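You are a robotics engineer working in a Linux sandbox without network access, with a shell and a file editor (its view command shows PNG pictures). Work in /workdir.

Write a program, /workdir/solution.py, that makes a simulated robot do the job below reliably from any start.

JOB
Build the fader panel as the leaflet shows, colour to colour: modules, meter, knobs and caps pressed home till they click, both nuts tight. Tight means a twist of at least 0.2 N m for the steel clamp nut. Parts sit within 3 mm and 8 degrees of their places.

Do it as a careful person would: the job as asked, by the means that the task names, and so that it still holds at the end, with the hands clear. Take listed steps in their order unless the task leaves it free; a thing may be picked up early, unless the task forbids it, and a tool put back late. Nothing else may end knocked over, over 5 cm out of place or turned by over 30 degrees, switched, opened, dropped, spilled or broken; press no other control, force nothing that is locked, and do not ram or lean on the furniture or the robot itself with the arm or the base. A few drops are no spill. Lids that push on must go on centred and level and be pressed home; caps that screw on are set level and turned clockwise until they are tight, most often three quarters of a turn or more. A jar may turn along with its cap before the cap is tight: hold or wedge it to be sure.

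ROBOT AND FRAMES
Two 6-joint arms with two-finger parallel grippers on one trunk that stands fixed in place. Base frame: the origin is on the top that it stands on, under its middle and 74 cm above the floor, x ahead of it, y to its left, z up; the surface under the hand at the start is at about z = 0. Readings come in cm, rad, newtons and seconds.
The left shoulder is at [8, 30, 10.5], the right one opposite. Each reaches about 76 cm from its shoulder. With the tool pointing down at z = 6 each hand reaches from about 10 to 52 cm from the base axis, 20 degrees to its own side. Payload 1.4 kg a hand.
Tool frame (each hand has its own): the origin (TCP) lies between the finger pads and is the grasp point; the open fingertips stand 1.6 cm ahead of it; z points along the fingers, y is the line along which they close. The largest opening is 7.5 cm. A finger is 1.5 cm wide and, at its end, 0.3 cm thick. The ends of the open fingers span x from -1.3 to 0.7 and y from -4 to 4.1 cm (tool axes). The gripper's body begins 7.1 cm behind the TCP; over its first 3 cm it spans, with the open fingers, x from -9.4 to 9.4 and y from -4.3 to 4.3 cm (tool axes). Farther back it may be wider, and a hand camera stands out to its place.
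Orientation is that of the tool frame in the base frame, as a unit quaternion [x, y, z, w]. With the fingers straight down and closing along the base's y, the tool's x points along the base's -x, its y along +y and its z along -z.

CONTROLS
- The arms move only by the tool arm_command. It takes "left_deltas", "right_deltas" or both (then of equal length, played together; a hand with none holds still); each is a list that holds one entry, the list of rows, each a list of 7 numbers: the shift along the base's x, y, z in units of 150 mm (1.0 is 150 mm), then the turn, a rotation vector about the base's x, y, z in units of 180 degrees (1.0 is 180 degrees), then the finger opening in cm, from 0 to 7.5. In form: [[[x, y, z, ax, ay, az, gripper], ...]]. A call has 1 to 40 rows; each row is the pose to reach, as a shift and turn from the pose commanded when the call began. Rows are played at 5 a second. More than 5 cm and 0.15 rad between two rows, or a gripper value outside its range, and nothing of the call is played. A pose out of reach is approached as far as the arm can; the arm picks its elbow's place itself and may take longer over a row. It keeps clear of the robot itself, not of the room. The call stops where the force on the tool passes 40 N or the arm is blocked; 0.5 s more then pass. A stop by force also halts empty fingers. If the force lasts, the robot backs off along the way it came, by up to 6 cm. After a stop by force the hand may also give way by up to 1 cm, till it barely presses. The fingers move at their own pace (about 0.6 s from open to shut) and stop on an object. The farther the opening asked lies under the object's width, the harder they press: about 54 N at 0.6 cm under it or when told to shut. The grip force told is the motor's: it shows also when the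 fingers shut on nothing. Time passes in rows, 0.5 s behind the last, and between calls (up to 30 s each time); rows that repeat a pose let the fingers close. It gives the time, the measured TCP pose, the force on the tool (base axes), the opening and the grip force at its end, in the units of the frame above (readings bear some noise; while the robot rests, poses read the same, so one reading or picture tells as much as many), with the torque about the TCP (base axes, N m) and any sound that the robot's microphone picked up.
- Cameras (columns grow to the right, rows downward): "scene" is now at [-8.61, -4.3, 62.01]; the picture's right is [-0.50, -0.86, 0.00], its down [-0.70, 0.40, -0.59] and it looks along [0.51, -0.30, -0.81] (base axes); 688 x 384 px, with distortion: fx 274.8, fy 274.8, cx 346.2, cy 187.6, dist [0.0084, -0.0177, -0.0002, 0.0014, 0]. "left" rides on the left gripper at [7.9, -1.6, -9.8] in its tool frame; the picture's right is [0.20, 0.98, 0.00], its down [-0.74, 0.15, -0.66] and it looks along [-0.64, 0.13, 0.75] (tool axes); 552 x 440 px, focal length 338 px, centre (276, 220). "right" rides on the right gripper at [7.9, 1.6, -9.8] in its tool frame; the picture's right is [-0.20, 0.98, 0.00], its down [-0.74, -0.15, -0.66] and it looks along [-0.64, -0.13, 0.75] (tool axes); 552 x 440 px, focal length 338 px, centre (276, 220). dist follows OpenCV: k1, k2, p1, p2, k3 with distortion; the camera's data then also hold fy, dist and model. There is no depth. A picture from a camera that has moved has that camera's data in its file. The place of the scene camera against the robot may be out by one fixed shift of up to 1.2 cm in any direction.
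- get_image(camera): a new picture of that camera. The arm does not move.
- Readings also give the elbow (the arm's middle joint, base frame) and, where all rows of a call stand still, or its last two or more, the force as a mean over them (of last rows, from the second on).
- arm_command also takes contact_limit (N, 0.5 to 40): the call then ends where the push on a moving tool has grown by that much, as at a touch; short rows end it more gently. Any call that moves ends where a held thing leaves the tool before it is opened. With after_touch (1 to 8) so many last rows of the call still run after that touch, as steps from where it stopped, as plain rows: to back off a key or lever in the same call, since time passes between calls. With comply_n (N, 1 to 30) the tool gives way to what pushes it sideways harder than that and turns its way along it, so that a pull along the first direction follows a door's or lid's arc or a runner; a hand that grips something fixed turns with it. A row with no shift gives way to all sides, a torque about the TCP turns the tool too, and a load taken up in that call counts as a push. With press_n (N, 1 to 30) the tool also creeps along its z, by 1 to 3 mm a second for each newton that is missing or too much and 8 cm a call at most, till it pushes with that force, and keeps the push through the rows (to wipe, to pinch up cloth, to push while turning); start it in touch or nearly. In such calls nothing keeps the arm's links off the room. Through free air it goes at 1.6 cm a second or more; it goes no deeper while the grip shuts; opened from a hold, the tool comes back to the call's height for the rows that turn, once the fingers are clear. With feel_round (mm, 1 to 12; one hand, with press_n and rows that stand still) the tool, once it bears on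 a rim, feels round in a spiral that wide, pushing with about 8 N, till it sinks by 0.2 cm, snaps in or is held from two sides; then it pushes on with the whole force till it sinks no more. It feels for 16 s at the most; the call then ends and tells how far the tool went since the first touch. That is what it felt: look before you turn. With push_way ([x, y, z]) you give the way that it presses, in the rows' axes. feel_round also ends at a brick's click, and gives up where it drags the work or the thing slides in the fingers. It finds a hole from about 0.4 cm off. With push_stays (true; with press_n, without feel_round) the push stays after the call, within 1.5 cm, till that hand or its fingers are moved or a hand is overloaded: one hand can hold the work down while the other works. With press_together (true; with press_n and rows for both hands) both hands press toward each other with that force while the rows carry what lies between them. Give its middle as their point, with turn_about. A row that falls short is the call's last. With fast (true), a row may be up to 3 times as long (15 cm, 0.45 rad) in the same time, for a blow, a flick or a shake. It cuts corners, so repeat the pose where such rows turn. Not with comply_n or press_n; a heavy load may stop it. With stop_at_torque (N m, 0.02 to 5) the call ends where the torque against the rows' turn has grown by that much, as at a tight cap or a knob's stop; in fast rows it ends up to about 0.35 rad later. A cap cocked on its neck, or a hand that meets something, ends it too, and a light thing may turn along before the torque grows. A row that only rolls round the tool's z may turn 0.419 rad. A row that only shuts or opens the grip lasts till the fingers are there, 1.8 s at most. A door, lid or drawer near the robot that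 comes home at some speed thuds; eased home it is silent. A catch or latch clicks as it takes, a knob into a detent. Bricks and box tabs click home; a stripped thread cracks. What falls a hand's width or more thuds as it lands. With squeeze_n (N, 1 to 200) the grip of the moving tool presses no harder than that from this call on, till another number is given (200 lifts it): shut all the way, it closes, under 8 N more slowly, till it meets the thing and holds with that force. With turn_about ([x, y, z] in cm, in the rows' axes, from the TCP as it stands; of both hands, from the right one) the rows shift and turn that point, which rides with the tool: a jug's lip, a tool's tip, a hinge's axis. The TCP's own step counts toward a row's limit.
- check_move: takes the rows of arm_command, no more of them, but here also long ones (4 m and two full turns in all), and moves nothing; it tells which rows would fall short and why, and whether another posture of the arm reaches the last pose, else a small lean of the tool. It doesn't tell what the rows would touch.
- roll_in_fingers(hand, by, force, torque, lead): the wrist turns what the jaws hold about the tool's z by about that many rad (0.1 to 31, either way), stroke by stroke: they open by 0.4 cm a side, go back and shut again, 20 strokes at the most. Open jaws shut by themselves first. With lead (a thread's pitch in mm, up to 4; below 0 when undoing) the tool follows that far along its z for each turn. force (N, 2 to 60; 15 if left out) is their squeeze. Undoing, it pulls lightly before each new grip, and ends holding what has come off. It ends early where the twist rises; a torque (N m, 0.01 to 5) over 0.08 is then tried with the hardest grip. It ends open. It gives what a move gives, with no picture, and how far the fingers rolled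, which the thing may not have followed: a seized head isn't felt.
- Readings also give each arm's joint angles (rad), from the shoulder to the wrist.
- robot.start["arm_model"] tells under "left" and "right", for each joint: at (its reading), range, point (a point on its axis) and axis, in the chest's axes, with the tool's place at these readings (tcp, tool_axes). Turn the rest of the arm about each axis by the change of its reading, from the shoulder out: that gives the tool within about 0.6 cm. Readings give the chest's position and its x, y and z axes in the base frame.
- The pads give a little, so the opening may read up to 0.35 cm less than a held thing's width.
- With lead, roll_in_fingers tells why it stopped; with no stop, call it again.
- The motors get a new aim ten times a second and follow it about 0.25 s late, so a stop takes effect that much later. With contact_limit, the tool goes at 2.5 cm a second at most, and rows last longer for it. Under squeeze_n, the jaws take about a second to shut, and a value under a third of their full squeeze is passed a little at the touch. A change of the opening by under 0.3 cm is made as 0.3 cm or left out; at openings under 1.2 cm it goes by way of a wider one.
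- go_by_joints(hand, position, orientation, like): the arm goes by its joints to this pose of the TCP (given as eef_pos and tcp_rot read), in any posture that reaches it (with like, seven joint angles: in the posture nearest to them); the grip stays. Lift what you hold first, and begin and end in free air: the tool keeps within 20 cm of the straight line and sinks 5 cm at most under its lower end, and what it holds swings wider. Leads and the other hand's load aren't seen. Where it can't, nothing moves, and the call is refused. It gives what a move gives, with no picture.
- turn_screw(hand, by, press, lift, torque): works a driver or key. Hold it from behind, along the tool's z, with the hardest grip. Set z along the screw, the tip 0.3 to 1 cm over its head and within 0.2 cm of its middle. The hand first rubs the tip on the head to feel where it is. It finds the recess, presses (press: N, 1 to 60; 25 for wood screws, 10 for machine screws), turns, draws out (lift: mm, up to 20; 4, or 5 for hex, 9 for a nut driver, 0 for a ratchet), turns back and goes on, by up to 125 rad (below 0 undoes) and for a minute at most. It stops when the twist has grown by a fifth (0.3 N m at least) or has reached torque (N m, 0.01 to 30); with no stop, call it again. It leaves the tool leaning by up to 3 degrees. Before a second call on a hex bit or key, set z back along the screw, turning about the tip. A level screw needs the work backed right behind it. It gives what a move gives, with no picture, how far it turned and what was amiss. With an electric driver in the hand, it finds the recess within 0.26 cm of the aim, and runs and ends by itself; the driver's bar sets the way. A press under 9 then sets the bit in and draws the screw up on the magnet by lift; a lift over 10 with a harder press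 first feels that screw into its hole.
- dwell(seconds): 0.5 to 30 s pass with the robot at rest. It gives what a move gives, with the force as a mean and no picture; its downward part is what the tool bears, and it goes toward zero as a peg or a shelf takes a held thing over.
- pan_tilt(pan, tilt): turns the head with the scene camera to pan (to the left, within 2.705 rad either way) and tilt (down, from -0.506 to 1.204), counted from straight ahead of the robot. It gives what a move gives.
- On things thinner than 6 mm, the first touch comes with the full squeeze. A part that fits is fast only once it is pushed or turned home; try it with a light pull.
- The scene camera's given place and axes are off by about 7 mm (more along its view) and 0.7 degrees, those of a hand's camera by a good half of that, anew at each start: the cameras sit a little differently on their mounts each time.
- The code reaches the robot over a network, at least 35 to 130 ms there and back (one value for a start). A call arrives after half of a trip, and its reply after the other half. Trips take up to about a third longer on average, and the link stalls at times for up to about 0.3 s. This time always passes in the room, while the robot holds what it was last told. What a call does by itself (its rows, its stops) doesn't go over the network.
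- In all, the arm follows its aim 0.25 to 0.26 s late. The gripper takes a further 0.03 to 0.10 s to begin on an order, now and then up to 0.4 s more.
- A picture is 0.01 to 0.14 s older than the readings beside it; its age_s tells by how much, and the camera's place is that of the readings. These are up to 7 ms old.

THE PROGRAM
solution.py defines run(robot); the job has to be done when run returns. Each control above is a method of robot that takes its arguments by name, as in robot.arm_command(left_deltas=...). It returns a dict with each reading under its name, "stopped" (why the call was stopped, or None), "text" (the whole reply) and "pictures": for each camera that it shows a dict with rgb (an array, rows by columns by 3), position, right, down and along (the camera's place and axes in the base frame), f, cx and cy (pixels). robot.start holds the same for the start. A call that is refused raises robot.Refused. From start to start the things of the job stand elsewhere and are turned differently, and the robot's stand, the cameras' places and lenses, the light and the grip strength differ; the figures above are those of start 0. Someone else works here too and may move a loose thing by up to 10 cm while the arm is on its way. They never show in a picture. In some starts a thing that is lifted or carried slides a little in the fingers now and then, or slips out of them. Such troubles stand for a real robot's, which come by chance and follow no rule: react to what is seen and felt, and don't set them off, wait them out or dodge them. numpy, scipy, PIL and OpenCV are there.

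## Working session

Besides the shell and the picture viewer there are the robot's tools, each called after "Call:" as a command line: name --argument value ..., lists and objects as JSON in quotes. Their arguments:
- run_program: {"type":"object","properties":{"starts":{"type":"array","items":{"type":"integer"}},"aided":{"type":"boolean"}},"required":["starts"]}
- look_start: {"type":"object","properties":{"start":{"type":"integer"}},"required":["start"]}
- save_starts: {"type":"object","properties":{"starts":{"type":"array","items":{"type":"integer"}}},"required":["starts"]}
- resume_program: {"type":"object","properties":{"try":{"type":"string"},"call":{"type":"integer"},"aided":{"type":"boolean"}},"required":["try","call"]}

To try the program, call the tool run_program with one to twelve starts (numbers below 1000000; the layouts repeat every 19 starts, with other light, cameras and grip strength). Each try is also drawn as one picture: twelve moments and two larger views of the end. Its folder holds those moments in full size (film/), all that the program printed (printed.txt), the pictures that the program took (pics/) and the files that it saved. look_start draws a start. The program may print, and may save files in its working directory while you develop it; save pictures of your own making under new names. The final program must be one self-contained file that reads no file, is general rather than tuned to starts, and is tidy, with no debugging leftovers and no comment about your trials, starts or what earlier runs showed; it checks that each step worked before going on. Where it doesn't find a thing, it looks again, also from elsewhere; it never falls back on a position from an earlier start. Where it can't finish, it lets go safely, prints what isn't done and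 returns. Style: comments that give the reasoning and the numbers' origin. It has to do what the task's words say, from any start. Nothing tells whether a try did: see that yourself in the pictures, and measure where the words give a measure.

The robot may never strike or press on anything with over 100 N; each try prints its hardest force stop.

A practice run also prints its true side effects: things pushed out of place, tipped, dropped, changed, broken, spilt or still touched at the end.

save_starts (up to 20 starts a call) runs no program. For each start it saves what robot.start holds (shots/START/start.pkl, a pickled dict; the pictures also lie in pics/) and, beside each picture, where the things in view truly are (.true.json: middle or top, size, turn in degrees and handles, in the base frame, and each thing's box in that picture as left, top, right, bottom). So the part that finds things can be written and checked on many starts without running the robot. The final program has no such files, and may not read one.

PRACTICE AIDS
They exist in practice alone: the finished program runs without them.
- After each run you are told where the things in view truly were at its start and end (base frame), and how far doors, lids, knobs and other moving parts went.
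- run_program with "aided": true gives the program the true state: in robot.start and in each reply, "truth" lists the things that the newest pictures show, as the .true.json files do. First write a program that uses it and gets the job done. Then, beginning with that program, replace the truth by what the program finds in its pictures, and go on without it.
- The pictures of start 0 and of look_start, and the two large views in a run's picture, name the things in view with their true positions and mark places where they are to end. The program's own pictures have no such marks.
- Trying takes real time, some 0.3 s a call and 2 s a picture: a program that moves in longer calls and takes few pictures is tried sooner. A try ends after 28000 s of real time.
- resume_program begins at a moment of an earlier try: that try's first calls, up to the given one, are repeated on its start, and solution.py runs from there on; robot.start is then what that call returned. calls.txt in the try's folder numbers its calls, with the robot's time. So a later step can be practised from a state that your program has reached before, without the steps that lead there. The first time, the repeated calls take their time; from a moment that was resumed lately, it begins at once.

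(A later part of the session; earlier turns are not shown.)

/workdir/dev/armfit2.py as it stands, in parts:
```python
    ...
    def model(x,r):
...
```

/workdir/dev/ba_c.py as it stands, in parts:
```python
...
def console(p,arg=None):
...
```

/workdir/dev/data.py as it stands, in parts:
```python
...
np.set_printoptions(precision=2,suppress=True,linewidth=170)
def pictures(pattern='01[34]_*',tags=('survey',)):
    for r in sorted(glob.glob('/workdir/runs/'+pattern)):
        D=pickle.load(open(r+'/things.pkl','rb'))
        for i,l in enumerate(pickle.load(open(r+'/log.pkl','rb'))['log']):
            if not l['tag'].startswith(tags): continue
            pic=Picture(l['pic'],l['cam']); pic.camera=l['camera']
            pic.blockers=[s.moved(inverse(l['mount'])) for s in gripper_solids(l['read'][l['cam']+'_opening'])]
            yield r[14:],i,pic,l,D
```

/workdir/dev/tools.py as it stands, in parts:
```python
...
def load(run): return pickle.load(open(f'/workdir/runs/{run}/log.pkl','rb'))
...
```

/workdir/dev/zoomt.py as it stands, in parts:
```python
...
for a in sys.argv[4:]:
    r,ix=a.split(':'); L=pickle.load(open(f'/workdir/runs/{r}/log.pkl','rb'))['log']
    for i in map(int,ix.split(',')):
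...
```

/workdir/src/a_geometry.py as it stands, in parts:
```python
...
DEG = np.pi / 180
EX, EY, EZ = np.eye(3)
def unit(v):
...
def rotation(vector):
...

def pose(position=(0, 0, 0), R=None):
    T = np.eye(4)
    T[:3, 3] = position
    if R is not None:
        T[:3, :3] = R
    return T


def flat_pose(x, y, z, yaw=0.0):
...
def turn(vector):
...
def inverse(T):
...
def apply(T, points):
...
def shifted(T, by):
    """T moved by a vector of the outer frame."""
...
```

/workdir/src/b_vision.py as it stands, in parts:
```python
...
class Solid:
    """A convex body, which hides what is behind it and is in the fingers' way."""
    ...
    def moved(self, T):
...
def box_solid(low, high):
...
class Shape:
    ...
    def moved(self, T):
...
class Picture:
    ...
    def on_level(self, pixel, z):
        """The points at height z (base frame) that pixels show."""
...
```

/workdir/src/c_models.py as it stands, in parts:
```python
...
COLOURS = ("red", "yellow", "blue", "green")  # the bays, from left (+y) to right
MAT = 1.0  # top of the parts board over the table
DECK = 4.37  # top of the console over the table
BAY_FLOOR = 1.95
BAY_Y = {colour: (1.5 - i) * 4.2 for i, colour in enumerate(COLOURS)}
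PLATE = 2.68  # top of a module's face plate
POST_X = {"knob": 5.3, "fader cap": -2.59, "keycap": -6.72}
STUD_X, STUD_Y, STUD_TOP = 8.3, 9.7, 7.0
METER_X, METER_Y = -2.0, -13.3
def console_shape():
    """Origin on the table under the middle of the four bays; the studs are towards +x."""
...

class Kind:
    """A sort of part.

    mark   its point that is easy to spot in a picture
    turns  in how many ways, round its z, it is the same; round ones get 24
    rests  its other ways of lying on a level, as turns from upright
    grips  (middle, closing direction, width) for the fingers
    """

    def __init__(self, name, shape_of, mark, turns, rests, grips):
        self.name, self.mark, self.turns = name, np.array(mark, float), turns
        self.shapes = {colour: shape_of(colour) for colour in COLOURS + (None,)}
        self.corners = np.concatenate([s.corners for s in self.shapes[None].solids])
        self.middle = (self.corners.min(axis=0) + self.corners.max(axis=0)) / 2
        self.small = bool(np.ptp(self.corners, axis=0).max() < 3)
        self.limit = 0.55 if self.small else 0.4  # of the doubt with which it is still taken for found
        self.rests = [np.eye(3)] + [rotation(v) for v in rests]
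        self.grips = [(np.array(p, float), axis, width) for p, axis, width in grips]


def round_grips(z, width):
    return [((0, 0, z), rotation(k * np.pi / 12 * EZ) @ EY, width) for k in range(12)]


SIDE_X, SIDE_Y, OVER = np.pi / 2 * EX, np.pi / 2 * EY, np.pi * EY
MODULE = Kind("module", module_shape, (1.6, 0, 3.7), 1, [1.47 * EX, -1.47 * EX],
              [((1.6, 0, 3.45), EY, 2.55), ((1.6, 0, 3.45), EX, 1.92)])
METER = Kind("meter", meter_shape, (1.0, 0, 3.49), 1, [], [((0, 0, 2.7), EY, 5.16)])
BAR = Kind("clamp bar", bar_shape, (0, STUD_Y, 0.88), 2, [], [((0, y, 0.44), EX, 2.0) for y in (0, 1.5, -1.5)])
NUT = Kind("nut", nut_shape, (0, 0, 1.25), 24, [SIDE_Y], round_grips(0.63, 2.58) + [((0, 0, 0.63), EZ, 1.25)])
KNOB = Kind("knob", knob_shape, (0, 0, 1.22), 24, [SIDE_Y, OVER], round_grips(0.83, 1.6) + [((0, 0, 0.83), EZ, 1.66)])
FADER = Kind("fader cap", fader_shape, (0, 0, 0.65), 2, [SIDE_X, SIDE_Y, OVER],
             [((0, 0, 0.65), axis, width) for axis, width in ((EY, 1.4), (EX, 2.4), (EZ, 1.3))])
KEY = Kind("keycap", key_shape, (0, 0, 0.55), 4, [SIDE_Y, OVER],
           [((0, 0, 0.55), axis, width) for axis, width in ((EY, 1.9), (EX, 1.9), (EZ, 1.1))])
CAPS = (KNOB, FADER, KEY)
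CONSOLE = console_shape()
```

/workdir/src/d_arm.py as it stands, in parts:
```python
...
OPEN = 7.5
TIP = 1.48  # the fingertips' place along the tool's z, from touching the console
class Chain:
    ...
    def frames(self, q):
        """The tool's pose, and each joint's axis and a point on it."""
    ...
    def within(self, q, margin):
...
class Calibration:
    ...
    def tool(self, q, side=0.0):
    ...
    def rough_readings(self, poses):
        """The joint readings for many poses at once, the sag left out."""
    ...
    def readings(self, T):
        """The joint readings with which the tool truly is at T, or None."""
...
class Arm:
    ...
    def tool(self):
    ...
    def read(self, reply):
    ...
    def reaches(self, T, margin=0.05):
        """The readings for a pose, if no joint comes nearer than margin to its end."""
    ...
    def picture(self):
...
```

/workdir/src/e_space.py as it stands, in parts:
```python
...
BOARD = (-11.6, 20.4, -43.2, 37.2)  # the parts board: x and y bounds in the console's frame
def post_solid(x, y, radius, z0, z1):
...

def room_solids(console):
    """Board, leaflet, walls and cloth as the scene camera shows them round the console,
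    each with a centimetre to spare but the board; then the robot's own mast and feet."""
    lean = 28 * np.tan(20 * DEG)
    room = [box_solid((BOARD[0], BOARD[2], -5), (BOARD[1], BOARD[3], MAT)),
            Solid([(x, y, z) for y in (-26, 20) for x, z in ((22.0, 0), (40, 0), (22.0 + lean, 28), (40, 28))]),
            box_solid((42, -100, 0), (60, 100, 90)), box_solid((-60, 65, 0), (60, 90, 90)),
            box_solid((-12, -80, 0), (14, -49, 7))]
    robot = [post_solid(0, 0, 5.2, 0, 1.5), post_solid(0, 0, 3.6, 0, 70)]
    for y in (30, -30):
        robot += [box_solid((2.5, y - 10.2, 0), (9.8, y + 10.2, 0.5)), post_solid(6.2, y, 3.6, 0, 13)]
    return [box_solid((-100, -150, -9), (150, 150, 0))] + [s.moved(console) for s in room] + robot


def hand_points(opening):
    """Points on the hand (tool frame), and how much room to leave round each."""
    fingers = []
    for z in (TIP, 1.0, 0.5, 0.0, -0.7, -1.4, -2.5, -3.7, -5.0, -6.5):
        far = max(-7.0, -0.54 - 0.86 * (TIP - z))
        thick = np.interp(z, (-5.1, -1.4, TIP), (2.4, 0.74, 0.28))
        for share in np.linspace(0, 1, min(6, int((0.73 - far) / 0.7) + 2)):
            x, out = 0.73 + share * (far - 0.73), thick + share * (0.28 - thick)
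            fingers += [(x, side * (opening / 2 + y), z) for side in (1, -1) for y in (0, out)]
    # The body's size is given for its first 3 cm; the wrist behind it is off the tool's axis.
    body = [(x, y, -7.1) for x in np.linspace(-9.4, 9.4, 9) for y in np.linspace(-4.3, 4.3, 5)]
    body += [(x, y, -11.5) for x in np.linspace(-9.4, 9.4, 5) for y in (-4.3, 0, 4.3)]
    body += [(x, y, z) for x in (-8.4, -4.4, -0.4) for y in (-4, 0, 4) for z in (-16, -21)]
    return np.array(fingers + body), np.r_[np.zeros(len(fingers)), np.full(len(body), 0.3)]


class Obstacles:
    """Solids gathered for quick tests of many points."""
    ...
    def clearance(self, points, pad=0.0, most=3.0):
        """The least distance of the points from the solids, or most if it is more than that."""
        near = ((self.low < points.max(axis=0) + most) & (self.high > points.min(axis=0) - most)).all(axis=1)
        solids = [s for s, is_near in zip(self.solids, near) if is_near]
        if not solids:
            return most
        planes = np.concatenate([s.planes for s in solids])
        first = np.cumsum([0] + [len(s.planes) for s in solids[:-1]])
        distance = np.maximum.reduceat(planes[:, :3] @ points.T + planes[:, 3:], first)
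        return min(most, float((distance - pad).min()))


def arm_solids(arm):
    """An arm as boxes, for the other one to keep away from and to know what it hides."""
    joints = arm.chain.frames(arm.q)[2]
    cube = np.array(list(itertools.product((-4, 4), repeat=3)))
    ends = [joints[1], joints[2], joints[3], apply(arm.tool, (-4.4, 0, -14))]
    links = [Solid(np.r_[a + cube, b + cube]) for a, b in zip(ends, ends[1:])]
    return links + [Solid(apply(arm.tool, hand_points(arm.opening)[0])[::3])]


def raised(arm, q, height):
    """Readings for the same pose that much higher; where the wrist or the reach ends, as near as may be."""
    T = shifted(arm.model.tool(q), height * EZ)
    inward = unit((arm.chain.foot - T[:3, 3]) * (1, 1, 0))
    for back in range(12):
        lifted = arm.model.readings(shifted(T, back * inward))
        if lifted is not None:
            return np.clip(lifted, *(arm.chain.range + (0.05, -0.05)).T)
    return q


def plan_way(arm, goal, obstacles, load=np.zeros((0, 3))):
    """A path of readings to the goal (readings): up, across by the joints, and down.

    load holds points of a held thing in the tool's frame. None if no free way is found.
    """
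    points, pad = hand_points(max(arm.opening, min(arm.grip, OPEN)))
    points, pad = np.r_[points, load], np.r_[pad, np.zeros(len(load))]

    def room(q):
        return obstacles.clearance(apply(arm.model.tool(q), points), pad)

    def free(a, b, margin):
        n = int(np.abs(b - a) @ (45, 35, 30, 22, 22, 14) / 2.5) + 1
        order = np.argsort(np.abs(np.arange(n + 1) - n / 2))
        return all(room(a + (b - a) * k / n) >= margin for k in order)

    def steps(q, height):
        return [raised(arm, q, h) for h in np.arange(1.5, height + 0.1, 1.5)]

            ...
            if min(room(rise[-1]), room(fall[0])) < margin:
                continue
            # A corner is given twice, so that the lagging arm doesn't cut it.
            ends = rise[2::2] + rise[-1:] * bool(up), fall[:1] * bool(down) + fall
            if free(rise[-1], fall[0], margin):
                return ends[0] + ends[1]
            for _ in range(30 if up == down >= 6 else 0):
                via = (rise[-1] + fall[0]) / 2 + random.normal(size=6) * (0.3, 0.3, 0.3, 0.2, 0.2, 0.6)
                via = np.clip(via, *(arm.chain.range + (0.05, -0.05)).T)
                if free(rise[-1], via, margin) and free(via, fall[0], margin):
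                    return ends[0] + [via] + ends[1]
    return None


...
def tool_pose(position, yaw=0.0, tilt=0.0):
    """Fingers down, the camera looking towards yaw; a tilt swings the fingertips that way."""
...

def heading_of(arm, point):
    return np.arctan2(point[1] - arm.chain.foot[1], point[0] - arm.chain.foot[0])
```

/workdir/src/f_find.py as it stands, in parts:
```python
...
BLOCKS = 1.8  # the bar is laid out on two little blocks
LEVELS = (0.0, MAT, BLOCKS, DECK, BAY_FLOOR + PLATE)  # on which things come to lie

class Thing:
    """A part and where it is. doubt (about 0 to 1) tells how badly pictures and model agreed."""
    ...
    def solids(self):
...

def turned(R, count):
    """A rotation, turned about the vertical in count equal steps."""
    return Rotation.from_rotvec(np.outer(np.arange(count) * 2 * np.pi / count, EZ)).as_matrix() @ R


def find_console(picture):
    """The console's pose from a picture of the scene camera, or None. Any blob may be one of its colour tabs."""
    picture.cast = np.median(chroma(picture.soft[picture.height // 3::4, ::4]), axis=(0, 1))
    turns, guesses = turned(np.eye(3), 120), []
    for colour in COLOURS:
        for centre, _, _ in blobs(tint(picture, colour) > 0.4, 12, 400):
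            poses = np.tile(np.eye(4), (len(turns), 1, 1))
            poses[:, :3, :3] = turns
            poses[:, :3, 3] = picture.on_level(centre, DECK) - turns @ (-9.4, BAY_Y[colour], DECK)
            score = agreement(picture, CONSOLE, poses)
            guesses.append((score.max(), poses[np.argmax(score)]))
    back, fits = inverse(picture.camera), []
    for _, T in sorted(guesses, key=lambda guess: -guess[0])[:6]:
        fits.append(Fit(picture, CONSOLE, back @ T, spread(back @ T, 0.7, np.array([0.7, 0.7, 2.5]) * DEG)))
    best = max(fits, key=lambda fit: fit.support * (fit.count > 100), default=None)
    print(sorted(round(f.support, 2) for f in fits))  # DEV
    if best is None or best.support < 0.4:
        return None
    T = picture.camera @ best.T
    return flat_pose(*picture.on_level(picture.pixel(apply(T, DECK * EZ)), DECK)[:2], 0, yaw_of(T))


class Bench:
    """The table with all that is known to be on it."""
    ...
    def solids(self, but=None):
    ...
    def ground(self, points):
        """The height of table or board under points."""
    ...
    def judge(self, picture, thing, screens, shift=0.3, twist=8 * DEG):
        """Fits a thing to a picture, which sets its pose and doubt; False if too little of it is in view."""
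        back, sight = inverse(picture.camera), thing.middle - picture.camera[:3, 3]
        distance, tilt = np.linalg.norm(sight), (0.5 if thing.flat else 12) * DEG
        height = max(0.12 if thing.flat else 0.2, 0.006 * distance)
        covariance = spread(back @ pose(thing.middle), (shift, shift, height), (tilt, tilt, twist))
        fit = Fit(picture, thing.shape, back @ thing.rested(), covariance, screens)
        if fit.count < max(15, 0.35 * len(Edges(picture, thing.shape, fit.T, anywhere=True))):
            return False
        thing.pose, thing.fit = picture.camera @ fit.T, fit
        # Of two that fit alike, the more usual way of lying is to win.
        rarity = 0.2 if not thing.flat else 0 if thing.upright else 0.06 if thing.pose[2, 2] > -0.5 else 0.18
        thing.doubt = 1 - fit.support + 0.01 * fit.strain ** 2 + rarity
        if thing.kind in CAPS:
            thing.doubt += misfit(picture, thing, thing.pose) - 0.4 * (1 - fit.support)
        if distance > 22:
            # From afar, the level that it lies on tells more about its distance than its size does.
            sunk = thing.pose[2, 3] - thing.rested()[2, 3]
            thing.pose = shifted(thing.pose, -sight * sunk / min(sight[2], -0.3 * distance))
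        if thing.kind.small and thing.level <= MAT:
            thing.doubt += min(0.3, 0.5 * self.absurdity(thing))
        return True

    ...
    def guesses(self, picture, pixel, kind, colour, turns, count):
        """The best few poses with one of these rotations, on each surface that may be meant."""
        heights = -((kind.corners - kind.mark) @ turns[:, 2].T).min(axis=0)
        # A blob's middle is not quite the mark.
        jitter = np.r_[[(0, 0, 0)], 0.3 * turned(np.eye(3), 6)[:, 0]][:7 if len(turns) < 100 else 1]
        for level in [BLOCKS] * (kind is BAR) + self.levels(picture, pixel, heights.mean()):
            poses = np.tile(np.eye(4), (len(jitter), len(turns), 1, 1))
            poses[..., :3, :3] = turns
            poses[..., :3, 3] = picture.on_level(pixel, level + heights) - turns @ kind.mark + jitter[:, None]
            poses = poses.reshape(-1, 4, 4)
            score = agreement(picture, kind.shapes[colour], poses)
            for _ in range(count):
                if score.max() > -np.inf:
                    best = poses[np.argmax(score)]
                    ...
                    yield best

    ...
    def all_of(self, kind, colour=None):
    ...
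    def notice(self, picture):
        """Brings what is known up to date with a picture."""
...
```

```bash
cd /workdir; python3 - <<'E'
p='src/c_models.py'; s=open(p).read()
a=s.index('class Kind:')
s=s[:a]+'''class Kind:
    """A sort of part.

    mark    its point that is easy to spot in a picture
    turns   in how many ways, round its z, it is the same; round ones get 24
    rests   its other ways of lying on a level, as turns from upright
    grips   (middle, closing direction, width) for the fingers
    bite    how far past that middle the fingertips may go
    seat    its height over the table when it is home
    brim    the height at which it meets its recess or post
    """

    def __init__(self, name, shape_of, mark, turns, rests, grips, bite, seat, brim):
        self.name, self.mark, self.turns = name, np.array(mark, float), turns
        self.shapes = {colour: shape_of(colour) for colour in COLOURS + (None,)}
        self.corners = np.concatenate([s.corners for s in self.shapes[None].solids])
        self.middle = (self.corners.min(axis=0) + self.corners.max(axis=0)) / 2
        self.small = bool(np.ptp(self.corners, axis=0).max() < 3)
        self.limit = 0.55 if self.small else 0.4  # of the doubt with which it is still taken for found
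        self.rests = [np.eye(3)] + [rotation(v) for v in rests]
        self.grips = [(np.array(p, float), axis, width) for p, axis, width in grips]
        self.bite, self.seat, self.brim = bite, seat, brim
        # Points all over it, for tests of clearance.
        points = np.r_[self.corners, self.shapes[None].point]
        self.points = points[np.unique(np.rint(points / 0.9), axis=0, return_index=True)[1]]
        self.spins = np.array([turn(2 * np.pi * k / turns * EZ) for k in range(turns)])


def round_grips(z, width):
    return [((0, 0, z), rotation(k * np.pi / 12 * EZ) @ EY, width) for k in range(12)]


SIDE_X, SIDE_Y, OVER = np.pi / 2 * EX, np.pi / 2 * EY, np.pi * EY
PANEL = BAY_FLOOR + PLATE
MODULE = Kind("module", module_shape, (1.6, 0, 3.7), 1, [1.47 * EX, -1.47 * EX],
              [((1.6, 0, 3.45), EY, 2.55), ((1.6, 0, 3.45), EX, 1.92)], 0.5, BAY_FLOOR, DECK)
METER = Kind("meter", meter_shape, (1.0, 0, 3.49), 1, [], [((0, 0, 2.7), EY, 5.16)], 0.5, DECK - 1.91, DECK)
BAR = Kind("clamp bar", bar_shape, (0, STUD_Y, 0.88), 2, [],
           [((0, y, 0.44), EX, 2.0) for y in (0, 1.5, -1.5)], 0.25, PANEL, STUD_TOP)
NUT = Kind("nut", nut_shape, (0, 0, 1.25), 24, [SIDE_Y],
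           round_grips(0.63, 2.58) + [((0, 0, 0.63), EZ, 1.25)], 0.9, PANEL + 0.88, STUD_TOP)
KNOB = Kind("knob", knob_shape, (0, 0, 1.22), 24, [SIDE_Y, OVER],
            round_grips(0.83, 1.6) + [((0, 0, 0.83), EZ, 1.66)], 0.9, PANEL + 0.2, BAY_FLOOR + 3.7)
FADER = Kind("fader cap", fader_shape, (0, 0, 0.65), 2, [SIDE_X, SIDE_Y, OVER],
             [((0, 0, 0.65), axis, width) for axis, width in ((EY, 1.4), (EX, 2.4), (EZ, 1.3))],
             0.9, PANEL + 0.2, BAY_FLOOR + 3.7)
KEY = Kind("keycap", key_shape, (0, 0, 0.55), 4, [SIDE_Y, OVER],
           [((0, 0, 0.55), axis, width) for axis, width in ((EY, 1.9), (EX, 1.9), (EZ, 1.1))],
           0.9, PANEL + 0.2, BAY_FLOOR + 3.42)
CAPS = (KNOB, FADER, KEY)
CONSOLE = console_shape()

# (kind, colour, x, y in the console's frame), step by step as the leaflet shows them.
STEPS = [[(MODULE, colour, 0, y) for colour, y in BAY_Y.items()],
         [(METER, None, METER_X, METER_Y)],
         [(BAR, None, STUD_X, 0)],
         [(NUT, None, STUD_X, y) for y in (STUD_Y, -STUD_Y)],
         *([(kind, colour, POST_X[kind.name], y) for colour, y in BAY_Y.items()] for kind in CAPS)]
'''
open(p,'w').write(s)

p='src/e_space.py'; s=open(p).read()
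a=s.index('def room_solids'); b=s.index('def hand_points')
s=s[:a]+'''def room_solids(console, base=np.eye(4)):
    """Table, board, leaflet, walls and cloth as the scene camera shows them round the console,
    the last three with a centimetre to spare; then the robot's own mast and feet."""
    lean = 28 * np.tan(20 * DEG)
    room = [box_solid((BOARD[0], BOARD[2], -5), (BOARD[1], BOARD[3], MAT)),
            Solid([(x, y, z) for y in (-26, 20) for x, z in ((22.0, 0), (40, 0), (22.0 + lean, 28), (40, 28))]),
            box_solid((42, -100, 0), (60, 100, 90)), box_solid((-60, 65, 0), (60, 90, 90)),
            box_solid((-12, -80, 0), (14, -49, 7))]
    robot = [post_solid(0, 0, radius, 0, top) for radius, top in ((5.5, 6), (3.8, 11), (2.8, 70))]
    for y in (30, -30):
        robot += [box_solid((2.5, y - 10.2, 0), (9.8, y + 10.2, 0.5)), post_solid(6.2, y, 3.8, 0, 13)]
    table = box_solid((-100, -150, -9), (150, 150, 0))
    return [table] + [s.moved(console) for s in room] + [s.moved(base) for s in robot]


@functools.lru_cache(maxsize=32)
'''+s[b:]
a=s.index('def arm_solids'); 
s=s[:a]+'''    def room(self, arm, q, opening, load=np.zeros((0, 3))):
        """The clearance of hand, load (points in the tool's frame), elbow and forearm at these readings."""
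        points, pad = hand_points(round(opening, 1))
        joints = apply(arm.model.base, arm.chain.frames(q)[2][2:4])
        forearm = joints[0] + np.linspace(0, 1, 4)[:, None] * (joints[1] - joints[0])
        return min(self.clearance(apply(arm.model.tool(q), np.r_[points, load]), np.r_[pad, np.zeros(len(load))]),
                   self.clearance(forearm, 4.5, 8.0))

    def admit(self, T, opening, margin):
        """Whether the hand fits in at T, also if it is off sideways by margin."""
        points, pad = hand_points(round(opening, 1))
        points = apply(T, points) + margin * np.array([EX, EY, -EX, -EY])[:, None]
        return self.clearance(points.reshape(-1, 3), np.tile(pad, 4), 0.5) > 0.1


'''+s[a:]
s=s.replace('''        return min(most, float((distance - pad).min()))


    def room''','''        return min(most, float((distance - pad).min()))

    def room''')
s=s.replace("hand_points(arm.opening)[0]","hand_points(round(arm.opening, 1))[0]")
s=s.replace("np.clip(lifted, *(arm.chain.range + (0.05, -0.05)).T)","arm.chain.within(lifted, 0.05)")
s=s.replace("                via = np.clip(via, *(arm.chain.range + (0.05, -0.05)).T)\n","                via = arm.chain.within(via, 0.05)\n")
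s=s.replace('''    points, pad = hand_points(max(arm.opening, min(arm.grip, OPEN)))
    points, pad = np.r_[points, load], np.r_[pad, np.zeros(len(load))]

    def room(q):
        return obstacles.clearance(apply(arm.model.tool(q), points), pad)
''','''
    def room(q):
        return obstacles.room(arm, q, max(arm.opening, arm.grip), load)
''')
s=s.replace('''def heading_of(arm, point):
    return np.arctan2(point[1] - arm.chain.foot[1], point[0] - arm.chain.foot[0])''','''def turned(R, count):
    """A rotation, turned about the vertical in count equal steps."""
    return Rotation.from_rotvec(np.outer(np.arange(count) * 2 * np.pi / count, EZ)).as_matrix() @ R''')
open(p,'w').write(s)
p='src/f_find.py'; s=open(p).read()
a=s.index('def turned('); b=s.index('def find_console')
s=s[:a]+s[b:]
s=s.replace('BAY_FLOOR + PLATE','PANEL')
s=s.replace('''            poses = np.tile(np.eye(4), (len(turns), 1, 1))
            poses[:, :3, :3] = turns
            poses[:, :3, 3] = picture.on_level(centre, DECK) - turns @ (-9.4, BAY_Y[colour], DECK)
''','''            poses = pose(picture.on_level(centre, DECK) - turns @ (-9.4, BAY_Y[colour], DECK), turns)
''')
s=s.replace('''            poses = np.tile(np.eye(4), (len(jitter), len(turns), 1, 1))
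            poses[..., :3, :3] = turns
            poses[..., :3, 3] = picture.on_level(pixel, level + heights) - turns @ kind.mark + jitter[:, None]
            poses = poses.reshape(-1, 4, 4)
''','''            origins = picture.on_level(pixel, level + heights) - turns @ kind.mark
            poses = pose(origins + jitter[:, None], turns).reshape(-1, 4, 4)
''')
s=s.replace("    print(sorted(round(f.support, 2) for f in fits))  # DEV\n","")
open(p,'w').write(s)
p='src/a_geometry.py'; s=open(p).read()
s=s.replace('''def pose(position=(0, 0, 0), R=None):
    T = np.eye(4)
    T[:3, 3] = position
    if R is not None:
        T[:3, :3] = R
    return T
''','''def pose(position=(0, 0, 0), R=np.eye(3)):
    """One pose, or an array of them."""
    T = np.zeros(np.broadcast_shapes(np.shape(position)[:-1], R.shape[:-2]) + (4, 4))
    T[..., :3, :3], T[..., :3, 3], T[..., 3, 3] = R, position, 1
    return T
''')
open(p,'w').write(s)
E
cat > src/g_grasp.py <<'E'
from f_find import *

# ---------------------------------------------------------------------------
# Which arm takes a part, how, and where it goes next.
# Costs are in rough units of risk: 1 is a noticeably worse grip or posture.
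# ---------------------------------------------------------------------------

PITCHES = np.arange(-36, 37, 6) * DEG  # beyond this the gripper's body comes down on the table
RELEASE = 0.9  # how much wider than a part the fingers open to let go of it


class Move:
    """An arm takes a thing from the tool pose pick, coming along down with the fingers that far open."""

    def __init__(self, arm, pick, down, width, opening, cost):
        self.arm, self.pick, self.down, self.width, self.opening, self.cost = arm, pick, down, width, opening, cost


def strain(arm, poses, rise):
    """The cost of coming near the joints' ends at these poses or that far above them; infinite beyond reach."""
    leeway = np.minimum(*(arm.chain.leeway(arm.model.rough_readings(T)) for T in (poses, shifted(poses, rise * EZ))))
    return np.where(leeway > 0.045, 6 * np.maximum(0.2 - leeway, 0), np.inf)


def cheapest(costs, most):
    """The indices of the lowest finite costs, in their order."""
    order = np.argsort(costs, axis=None)[:most]
    return zip(*np.unravel_index(order[np.isfinite(costs.flat[order])], costs.shape))


def righted(R):
    """The way that a part which is let go in this attitude falls: on the face that is lowest."""
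    up = R[2]
    return R @ rotation(unit(np.cross(np.eye(3)[np.argmax(np.abs(up))] * np.sign(up), up))
                        * np.arccos(min(1.0, np.abs(up).max())))


class Picks:
    """The tool poses from which the fingers can take a thing as it lies."""

    def __init__(self, thing, obstacles):
        self.thing, self.obstacles, self.fitting = thing, obstacles, {}
        self.own = None if thing.kind.small else Obstacles(thing.solids)
        kind, T = thing.kind, thing.pose
        corners = apply(T, kind.corners)
        pitch, aside, short = (v.ravel() for v in np.meshgrid(PITCHES, (0, 0.35, -0.35), (0, 0.3, 0.7)))
        poses, downs, widths, costs = [], [], [], []
        for point, axis, width in kind.grips:
            middle, closing = apply(T, point), T[:3, :3] @ axis
            if abs(closing[2]) > (0.1 if kind.turns == 24 and axis[2] == 0 and not thing.flat_up else 0.6):
                continue
            for y in (closing, -closing):
                down = unit(y * y[2] - EZ)
                z = np.outer(np.cos(pitch), down) + np.outer(np.sin(pitch), np.cross(y, down))
                R = np.stack([np.cross(y, z), np.broadcast_to(y, z.shape), z], axis=-1)
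                # The fingertips' lower corner stays 0.25 cm above the thing's underside.
                depth = min(kind.bite, ((corners - middle) @ down).max() - 0.25) - short
                bite = (depth - np.maximum(*((x - aside) * -np.sin(pitch) for x in (0.73, -0.54)))) / np.cos(pitch)
                held_at = np.c_[aside, 0 * aside, TIP - bite]
                poses.append(pose(middle - (R @ held_at[..., None])[..., 0], R)[bite > -0.3])
                cost = (2 * np.abs(aside) + 2 * short + 3 * np.maximum(0.3 - bite, 0) + 3 * abs(y[2])
                        + 0.3 * (axis is not kind.grips[0][1] and kind.turns < 4) + 0.3 * abs(point[1]))
                costs.append(cost[bite > -0.3])
                downs += [down] * len(costs[-1])
                widths += [width] * len(costs[-1])
        self.poses, self.costs = np.concatenate(poses or [np.zeros((0, 4, 4))]), np.concatenate(costs or [[]])
        self.downs, self.widths = downs, widths
        self.grabs = inverse(T) @ self.poses  # the tool in the thing's frame

    def cost_for(self, arm):
        # The last term makes a plan stay the same when it is made anew on the way.
        turn_to = 1 - (np.einsum("nij,ij->n", self.poses[:, :3, :3], arm.tool[:3, :3]) - 1) / 2
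        return self.costs + strain(arm, self.poses, 2.0) + 0.25 * np.sqrt(np.abs(turn_to))

    def fit(self, i):
        """(opening, added cost) with which the fingers get round the thing, or None."""
        if i not in self.fitting:
            T, self.fitting[i] = self.poses[i], None
            for spare, margin, cost in ((1.6, 0.4, 0), (1.1, 0.2, 0.4), (0.7, 0.05, 1.2)):
                opening = min(OPEN, self.widths[i] + spare)
                if self.obstacles.admit(T, opening, margin) and (not self.own or self.own.admit(T, opening, 0)):
                    self.fitting[i] = opening, cost
                    break
        return self.fitting[i]

    def move(self, arm, i, cost):
        fit, q = self.fit(i), arm.reaches(self.poses[i], 0.03)
        if fit and q is not None and self.obstacles.room(arm, q, fit[0]) > 0:
            return Move(arm, self.poses[i], self.downs[i], self.widths[i], fit[0], cost + fit[1])
        return None


class Planner:
    def __init__(self, bench, arms):
        self.bench, self.arms = bench, arms

    def obstacles(self, but=None):
        return Obstacles(self.bench.room + self.bench.solids(but))

    @staticmethod
    def home_costs(arm, kind, grabs, home):
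        """For each grab (the tool in the part's frame) and each of the part's like turns: tool pose and cost."""
        places = home @ kind.spins @ grabs[:, None]
        lean = np.arccos(np.clip(-grabs[:, 2, 2], -1, 1))
        if kind is NUT:
            # It is turned about the tool's z, which has to run along the stud.
            cost = np.where(lean < 4 * DEG, 20 * lean + 4 * np.abs(grabs[:, :2, 3]).sum(1), np.inf)
        else:
            cost = np.where(lean < 27 * DEG, (lean / (14 * DEG)) ** 2, np.inf)
        cost = np.repeat(cost[:, None], kind.turns, axis=1)
        some = np.isfinite(cost[:, 0])
        cost[some] += strain(arm, places[some], kind.brim - kind.seat + 0.6)
        return places, cost

    def way_home(self, arm, thing, home):
        """The pose at home in which the held thing is best put in, or None."""
        places, costs = self.home_costs(arm, thing.kind, inverse(arm.hold)[None], home)
        obstacles = self.obstacles(thing)
        for _, k in cheapest(costs, 24):
            if obstacles.admit(shifted(places[0, k], 0.15 * EZ), arm.opening + RELEASE, 0.1):
                return home @ thing.kind.spins[k]
        return None

    def direct(self, picks, home):
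        """The best move that takes a thing straight home, or None."""
        kind, best = picks.thing.kind, None
        for arm in self.arms:
            first = picks.cost_for(arm)
            some = np.flatnonzero(np.isfinite(first))
            places, costs = self.home_costs(arm, kind, picks.grabs[some], home)
            costs += first[some, None]
            for i, k in cheapest(costs, 600):
                if best and costs[i, k] >= best.cost:
                    break
                move = picks.fit(some[i]) and picks.move(arm, some[i], costs[i, k])
                if (move and (not best or move.cost < best.cost)
                        and picks.obstacles.admit(places[i, k], move.width + RELEASE, 0.15)):
                    best = move
        return best

    @staticmethod
    def set_down_costs(kind, grabs):
        """For each grab and each pitch of the tool: the cost of letting go of the part like that."""
        ups = np.array([tool_pose(np.zeros(3), 0, pitch)[2, :3] for pitch in PITCHES])
        tilt = np.arccos(np.clip(grabs[:, 2, :3] @ ups.T, -1, 1))
        if kind is NUT:
            tilt = np.minimum(tilt, np.pi - tilt)
        # Up to 33 degrees a part falls upright; with more it is only a step on the way.
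        askew = np.abs(tilt - np.pi / 2 * np.rint(tilt / (np.pi / 2)))
        return (np.where(askew < 33 * DEG, (askew / (18 * DEG)) ** 2, np.inf) + (PITCHES / (30 * DEG)) ** 2
                + 8 * np.rint(tilt / (np.pi / 2)))

    def spots(self, thing, home, obstacles):
        """Free places on board and table, and the cost of each: they should be handy for the arm nearest home."""
        points = apply(self.bench.console, self.bench.GRID[self.bench.GRID[:, 0] > -22])
        points[:, 2] = self.bench.ground(points)
        level = np.ptp(self.bench.ground(points[:, None] + 2.5 * self.bench.AROUND), axis=1) == 0
        room = np.min([solid.clearance(points + 0.4 * EZ) for solid in obstacles.solids[2:]], axis=0)
        radius = min((np.linalg.norm((points - arm.chain.foot)[:, :2], axis=1) for arm in self.arms),
                     key=lambda r: r[np.argmin(np.linalg.norm(points - home[:3, 3], axis=1))])
        cost = (0.1 * np.maximum(np.abs(radius - 31) - 5, 0) + 0.4 * np.maximum(6 - room, 0)
                + 0.01 * np.linalg.norm(points - thing.middle, axis=1))
        free = level & (room > 3.5)
        return points[free], cost[free]

    def set_down(self, arm, thing, grab, width, home):
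        """(cost, tool pose) for laying a held thing down where it can be taken better; None if there is no place."""
        kind, obstacles = thing.kind, self.obstacles(thing)
        spots, spot_costs = self.spots(thing, home, obstacles)
        pitch_costs = self.set_down_costs(kind, grab[None])[0]
        tools, costs = [], []
        for j, in cheapest(pitch_costs, 3):
            R = turned(tool_pose(np.zeros(3), 0, PITCHES[j])[:3, :3], 18)
            middle = R @ apply(inverse(grab), kind.middle)
            middle[:, 2] = (apply(inverse(grab), kind.corners) @ R[0, 2]).min()
            tools.append(pose(spots[:, None] - middle, R))
            costs.append(pitch_costs[j] + spot_costs[:, None] + strain(arm, tools[-1], 2.0))
        if not costs:
            return None
        # A little chance keeps the candidates from being all alike.
        tools, costs = np.array(tools), np.array(costs)
        others, found, trials = Obstacles(obstacles.solids[2:]), [], 0
        for index in cheapest(costs + np.random.default_rng(0).random(costs.shape), 1500):
            T = tools[index] @ inverse(grab)
            points = apply(T, kind.points)
            if (np.ptp(self.bench.ground(points)) > 0 or others.clearance(points) < 1.2
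                    or not obstacles.admit(shifted(tools[index], 0.1 * EZ), width + RELEASE, 0.5)):
                continue
            R = righted(T[:3, :3])
            lying = Thing(kind, thing.colour, pose(apply(T, kind.middle) - R @ kind.middle, R))
            lying.level = spots[index[1], 2]
            lying.pose = shifted(lying.pose, (lying.level - apply(lying.pose, kind.corners)[:, 2].min()) * EZ)
            onward = self.direct(Picks(lying, obstacles), home) if lying.upright else None
            found.append((costs[index] + (onward.cost if onward else 8 + spot_costs[index[1]]), tools[index]))
            trials += 4 if onward or not lying.upright else 1
            if trials >= 24:
                break
        return min(found, key=lambda f: f[0], default=None)

    def plan(self, thing, home):
        """The best move with a thing: straight home, or else to a place from where it gets there."""
        picks = Picks(thing, self.obstacles(thing))
        best = self.direct(picks, home)
        for arm in self.arms:
            later = self.set_down_costs(thing.kind, picks.grabs).min(axis=1, initial=np.inf)
            first, tried = picks.cost_for(arm) + 3.5, []  # a second handling has its own risk
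            for i, in cheapest(first + later, 400):
                if len(tried) == 3 or best and first[i] + later[i] >= best.cost:
                    break
                if any(np.abs(picks.poses[i, :3, :3] - R).max() < 0.08 for R in tried):
                    continue
                move = picks.fit(i) and picks.move(arm, i, first[i])
                if move:
                    tried.append(move.pick[:3, :3])
                    rest = self.set_down(arm, thing, picks.grabs[i], move.width, home)
                    move.cost += rest[0] if rest else np.inf
                    if rest and (not best or move.cost < best.cost):
                        best = move
        return best
E
```

```text
(no output)
```

```bash
cd /workdir; wc -l src/*.py; python3 - <<'E'
p='src/g_grasp.py'; s=open(p).read()
s=s.replace(" and axis[2] == 0 and not thing.flat_up else 0.6)"," and axis[2] == 0 else 0.6)")
open(p,'w').write(s)
p='src/f_find.py'; s=open(p).read()
s=s.replace('''        thing.pose, thing.fit = picture.camera @ fit.T, fit
''','''        thing.pose, thing.fit = thing.kind.plain(picture.camera @ fit.T), fit
''')
open(p,'w').write(s)
p='src/c_models.py'; s=open(p).read()
s=s.replace('''

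def round_grips(''','''
    def plain(self, T):
        """Of the like poses of a round part, the one with y level; a nut has no wrong side up."""
        if self.turns < 24:
            return T
        z = T[:3, 2] * (-1 if self is NUT and T[2, 2] < 0 else 1)
        y = unit(np.cross(EZ, z) if abs(z[2]) < 0.99 else np.cross(z, EX))
        R = np.c_[np.cross(y, z), y, z]
        return pose(apply(T, self.middle) - R @ self.middle, R)


def round_grips(''')
open(p,'w').write(s)
E
cat > dev/t_plan.py <<'E'
from data import *
from g_grasp import *
class Fake:
    def __init__(s,start): s.start=start
last=None
def report(B,D,r):
    start=pickle.load(open(f'/workdir/runs/{r}/log.pkl','rb'))['start']
    arms=[Arm(Fake(start),h) for h in ('left','right')]
    for a in arms: a.model.value=D['models'][a.hand][0]
    P=Planner(B,arms); print('==',r,B.console[:2,3])
    for step in STEPS:
        for kind,colour,x,y in step:
            home=B.console@flat_pose(x,y,kind.seat); ts=[t for t in B.all_of(kind,colour) if not t.seated]
            if not ts: print('  missing',colour,kind.name); continue
            t=ts[0]; t0=time.time(); m=P.plan(t,home); dt=time.time()-t0
            d=P.direct(Picks(t,P.obstacles(t)),home)
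            if m is None or m.cost>2.5 or dt>1: print('  ',t,t.middle,'tilt',round(np.degrees(np.arccos(np.clip(t.pose[2,2],-1,1)))),None if m is None else (m.arm.hand,round(m.cost,1),'lean',round(np.degrees(np.arccos(-m.pick[2,2]))),round(m.opening-m.width,1)),'direct',d and round(d.cost,1),round(dt,1))
            t.pose=home; t.seated=True
for r,i,pic,l,D in pictures(sys.argv[1] if len(sys.argv)>1 else '01[34]_*',tags=('survey','blank')):
    if r!=last:
        if last: report(B,D0,last)
        B=Bench(D['W']); last=r; D0=D
    B.notice(pic)
report(B,D,r)
E
export OPENBLAS_NUM_THREADS=1; time python3 dev/t_plan.py
```

```text
  105 src/a_geometry.py
  384 src/b_vision.py
  200 src/c_models.py
  337 src/d_arm.py
  147 src/e_space.py
  409 src/f_find.py
  219 src/g_grasp.py
 1801 total
== 013_start11 [30.   6.5]
   green knob [50.87 30.96  0.79] tilt 90 None direct None 0.2
   red fader cap [16.88 31.33  0.68] tilt 90 ('left', np.float64(22.4), 'lean', 12, 0.7) direct None 0.2
  missing yellow fader cap
== 013_start3 [ 30.  -23.5]
   nut [43.62 19.99  0.62] tilt 0 ('left', np.float64(3.8), 'lean', 0, 1.6) direct None 0.4
   nut [ 45.96 -62.15   1.62] tilt 0 ('right', np.float64(4.1), 'lean', 12, 1.6) direct None 0.1
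   green knob [48.82 13.22  1.76] tilt 0 ('left', np.float64(3.8), 'lean', 6, 1.6) direct None 1.4
   yellow keycap [ 51.17 -62.98   1.32] tilt 53 ('right', np.float64(11.6), 'lean', 29, 1.1) direct None 0.1
== 014_start0 [ 30.  -13.5]
  missing None nut
   red knob [ 16.93 -54.     0.79] tilt 90 ('right', np.float64(6.4), 'lean', 36, 1.6) direct None 0.3
   green knob [46.73 12.3   1.76] tilt 0 ('left', np.float64(4.0), 'lean', 6, 1.6) direct None 1.5
== 014_start1 [ 30.  -13.5]
== 014_start2 [ 30.  -13.5]
   red knob [ 16.19 -53.53   0.79] tilt 90 ('right', np.float64(6.4), 'lean', 36, 1.6) direct None 0.3
   green knob [46.46 25.95  0.76] tilt 0 ('left', np.float64(4.5), 'lean', 0, 1.1) direct None 1.5
== 014_start4 [30.  -8.5]
   blue knob [ 12.58 -34.11   0.76] tilt 0 None direct None 0.4
   green knob [49.52 26.02  1.76] tilt 0 ('left', np.float64(2.9), 'lean', 18, 1.6) direct 2.9 0.1
   red keycap [51.2  14.86  0.93] tilt 90 None direct None 0.1
   green keycap [16.8   7.38  0.93] tilt 90 ('left', np.float64(19.6), 'lean', 0, 1.6) direct None 1.7
== 014_start5 [30.  -3.5]
   green fader cap [ 52.39 -45.67   0.69] tilt 90 ('right', np.float64(21.5), 'lean', 12, 0.7) direct None 0.1
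   yellow keycap [ 42.16 -47.78   0.93] tilt 90 ('right', np.float64(11.7), 'lean', 30, 0.7) direct None 1.0
== 014_start6 [ 30.  -13.5]
   blue knob [ 16.33 -50.93   0.79] tilt 90 ('right', np.float64(6.4), 'lean', 36, 1.6) direct None 0.3
   green knob [37.25 25.25  0.76] tilt 0 ('left', np.float64(4.5), 'lean', 0, 1.1) direct None 1.5
real	1m30.626s
user	1m30.219s
sys	0m0.850s
```

```bash
cd /workdir; python3 - <<'E'
import pickle,numpy as np,glob,json
for r in ('014_start4','013_start11','014_start5'):
    D=pickle.load(open(f'/workdir/runs/{r}/things.pkl','rb')); print(r,D['W'][:2,3])
    for t in D['things']:
        if t['tilt']>5 or any(w in t['name'] for w in('board','frame','leaf')) or min(np.hypot(t['centre'][0]-6,abs(t['centre'][1])-30),np.hypot(*t['centre'][:2])-2)<13: print('  ',t)
print('all shots')
for d in range(19):
    seen={}
    for f in glob.glob(f'/workdir/shots/{d}/pics/*.true.json'):
        t=json.load(open(f)); t=t if isinstance(t,list) else t['things']
        for x in t: seen[x['name']+str(x['centre'])]=x
    c=[x for x in seen.values() if 'bar' in x['name']][0]['centre']
    print(d,'console',c[0]-16.5,c[1],len(seen),[(t['name'],t['centre'],t['tilt']) for t in seen.values() if t['tilt']>5 or any(w in t['name'] for w in('board','frame','leaf')) or min(np.hypot(t['centre'][0]-6,abs(t['centre'][1])-30),np.hypot(*t['centre'][:2])-1)<12])
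E
```

```text
014_start4 [30.  -8.5]
   {'name': 'red gain knob', 'centre': [13.9, -23.8, 0.9], 'size': [1.6, 1.6, 1.7], 'yaw': 28.0, 'tilt': 0, 'foot_top_z': [0.0, 1.7]}
   {'name': 'red square keycap', 'centre': [51.4, 15.1, 1.0], 'size': [1.9, 1.9, 1.1], 'yaw': -77.0, 'tilt': 90, 'foot_top_z': [0.0, 1.9]}
   {'name': 'green square keycap', 'centre': [16.8, 7.3, 1.0], 'size': [1.9, 1.9, 1.1], 'yaw': 4.0, 'tilt': 90, 'foot_top_z': [0.0, 1.9]}
   {'name': 'blue gain knob', 'centre': [12.8, -33.9, 0.9], 'size': [1.6, 1.6, 1.7], 'yaw': 175.0, 'tilt': 0, 'foot_top_z': [0.0, 1.7]}
013_start11 [30.   6.5]
   {'name': 'red fader cap', 'centre': [17.1, 31.0, 0.7], 'size': [1.4, 2.4, 1.3], 'yaw': 114.0, 'tilt': 90, 'foot_top_z': [0.0, 1.4]}
   {'name': 'green gain knob', 'centre': [51.4, 30.5, 0.8], 'size': [1.6, 1.6, 1.7], 'yaw': -99.0, 'tilt': 86, 'foot_top_z': [-0.3, 1.9]}
014_start5 [30.  -3.5]
   {'name': 'red gain knob', 'centre': [14.9, -23.2, 0.9], 'size': [1.6, 1.6, 1.7], 'yaw': 130.0, 'tilt': 0, 'foot_top_z': [0.0, 1.7]}
   {'name': 'yellow square keycap', 'centre': [42.2, -47.7, 1.0], 'size': [1.9, 1.9, 1.1], 'yaw': -111.0, 'tilt': 90, 'foot_top_z': [0.0, 1.9]}
   {'name': 'green fader cap', 'centre': [52.4, -45.6, 0.7], 'size': [1.4, 2.4, 1.3], 'yaw': -151.0, 'tilt': 90, 'foot_top_z': [0.0, 1.4]}
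all shots
0 console 30.0 -13.5 16 [('red gain knob', [16.8, -53.8, 0.8], 90)]
1 console 30.0 -13.5 16 [('red fader cap', [4.3, 7.9, 0.7], 0), ('blue gain knob', [16.4, -24.7, 0.9], 0)]
2 console 30.0 -13.5 16 [('red fader cap', [11.5, 4.8, 0.7], 0), ('green square keycap', [7.0, 6.9, 0.6], 0)]
3 console 30.0 -23.5 16 [('red fader cap', [5.9, 8.0, 0.7], 0), ('green square keycap', [7.8, -8.6, 0.6], 0)]
4 console 30.0 -8.5 16 [('red gain knob', [13.9, -23.8, 0.9], 0), ('red square keycap', [51.4, 15.1, 1.0], 90), ('green square keycap', [16.8, 7.3, 1.0], 90)]
5 console 30.0 -3.5 16 [('red gain knob', [14.9, -23.2, 0.9], 0), ('yellow square keycap', [42.2, -47.7, 1.0], 90), ('green fader cap', [52.4, -45.6, 0.7], 90)]
6 console 30.0 -13.5 16 [('red fader cap', [11.4, 4.1, 0.7], 0), ('blue gain knob', [16.8, -50.7, 0.8], 90)]
7 console 30.0 -13.5 16 [('blue gain knob', [16.9, -33.8, 0.8], 90), ('blue fader cap', [51.5, -48.8, 1.2], 28), ('blue square keycap', [45.8, 24.5, 1.0], 90)]
8 console 30.0 -3.5 16 [('red fader cap', [3.0, 11.0, 0.7], 0)]
9 console 30.0 -13.5 16 [('red square keycap', [41.5, 24.8, 1.0], 90), ('green square keycap', [17.8, 6.5, 1.2], 33)]
10 console 25.0 -8.5 16 [('red gain knob', [12.2, -47.8, 0.8], 90), ('yellow square keycap', [47.0, -49.2, 1.0], 90)]
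11 console 30.0 6.5 16 [('red fader cap', [17.1, 31.0, 0.7], 90), ('green gain knob', [51.4, 30.5, 0.8], 86)]
12 console 30.0 -23.5 16 [('red fader cap', [5.7, -10.4, 0.7], 0), ('green square keycap', [10.5, 3.1, 0.6], 0)]
13 console 30.0 -13.5 16 [('yellow fader cap', [38.2, -58.3, 0.7], 90), ('yellow square keycap', [51.5, -48.1, 1.0], 36), ('blue square keycap', [34.7, 25.0, 1.0], 90), ('green square keycap', [8.8, 9.0, 0.6], 0)]
14 console 30.0 -13.5 16 [('blue square keycap', [52.2, 8.3, 1.0], 90), ('green square keycap', [17.7, 14.8, 1.1], 30)]
15 console 30.0 -13.5 16 [('yellow fader cap', [52.2, -51.5, 0.7], 90), ('blue fader cap', [39.4, -57.3, 1.3], 32), ('green square keycap', [17.5, 6.9, 1.0], 37)]
16 console 30.0 -13.5 16 [('red gain knob', [14.3, -24.4, 0.9], 0)]
17 console 30.0 -8.5 16 [('red square keycap', [38.4, 30.0, 1.0], 90)]
18 console 30.0 -13.5 16 [('blue square keycap', [52.0, 19.0, 1.0], 90)]
```

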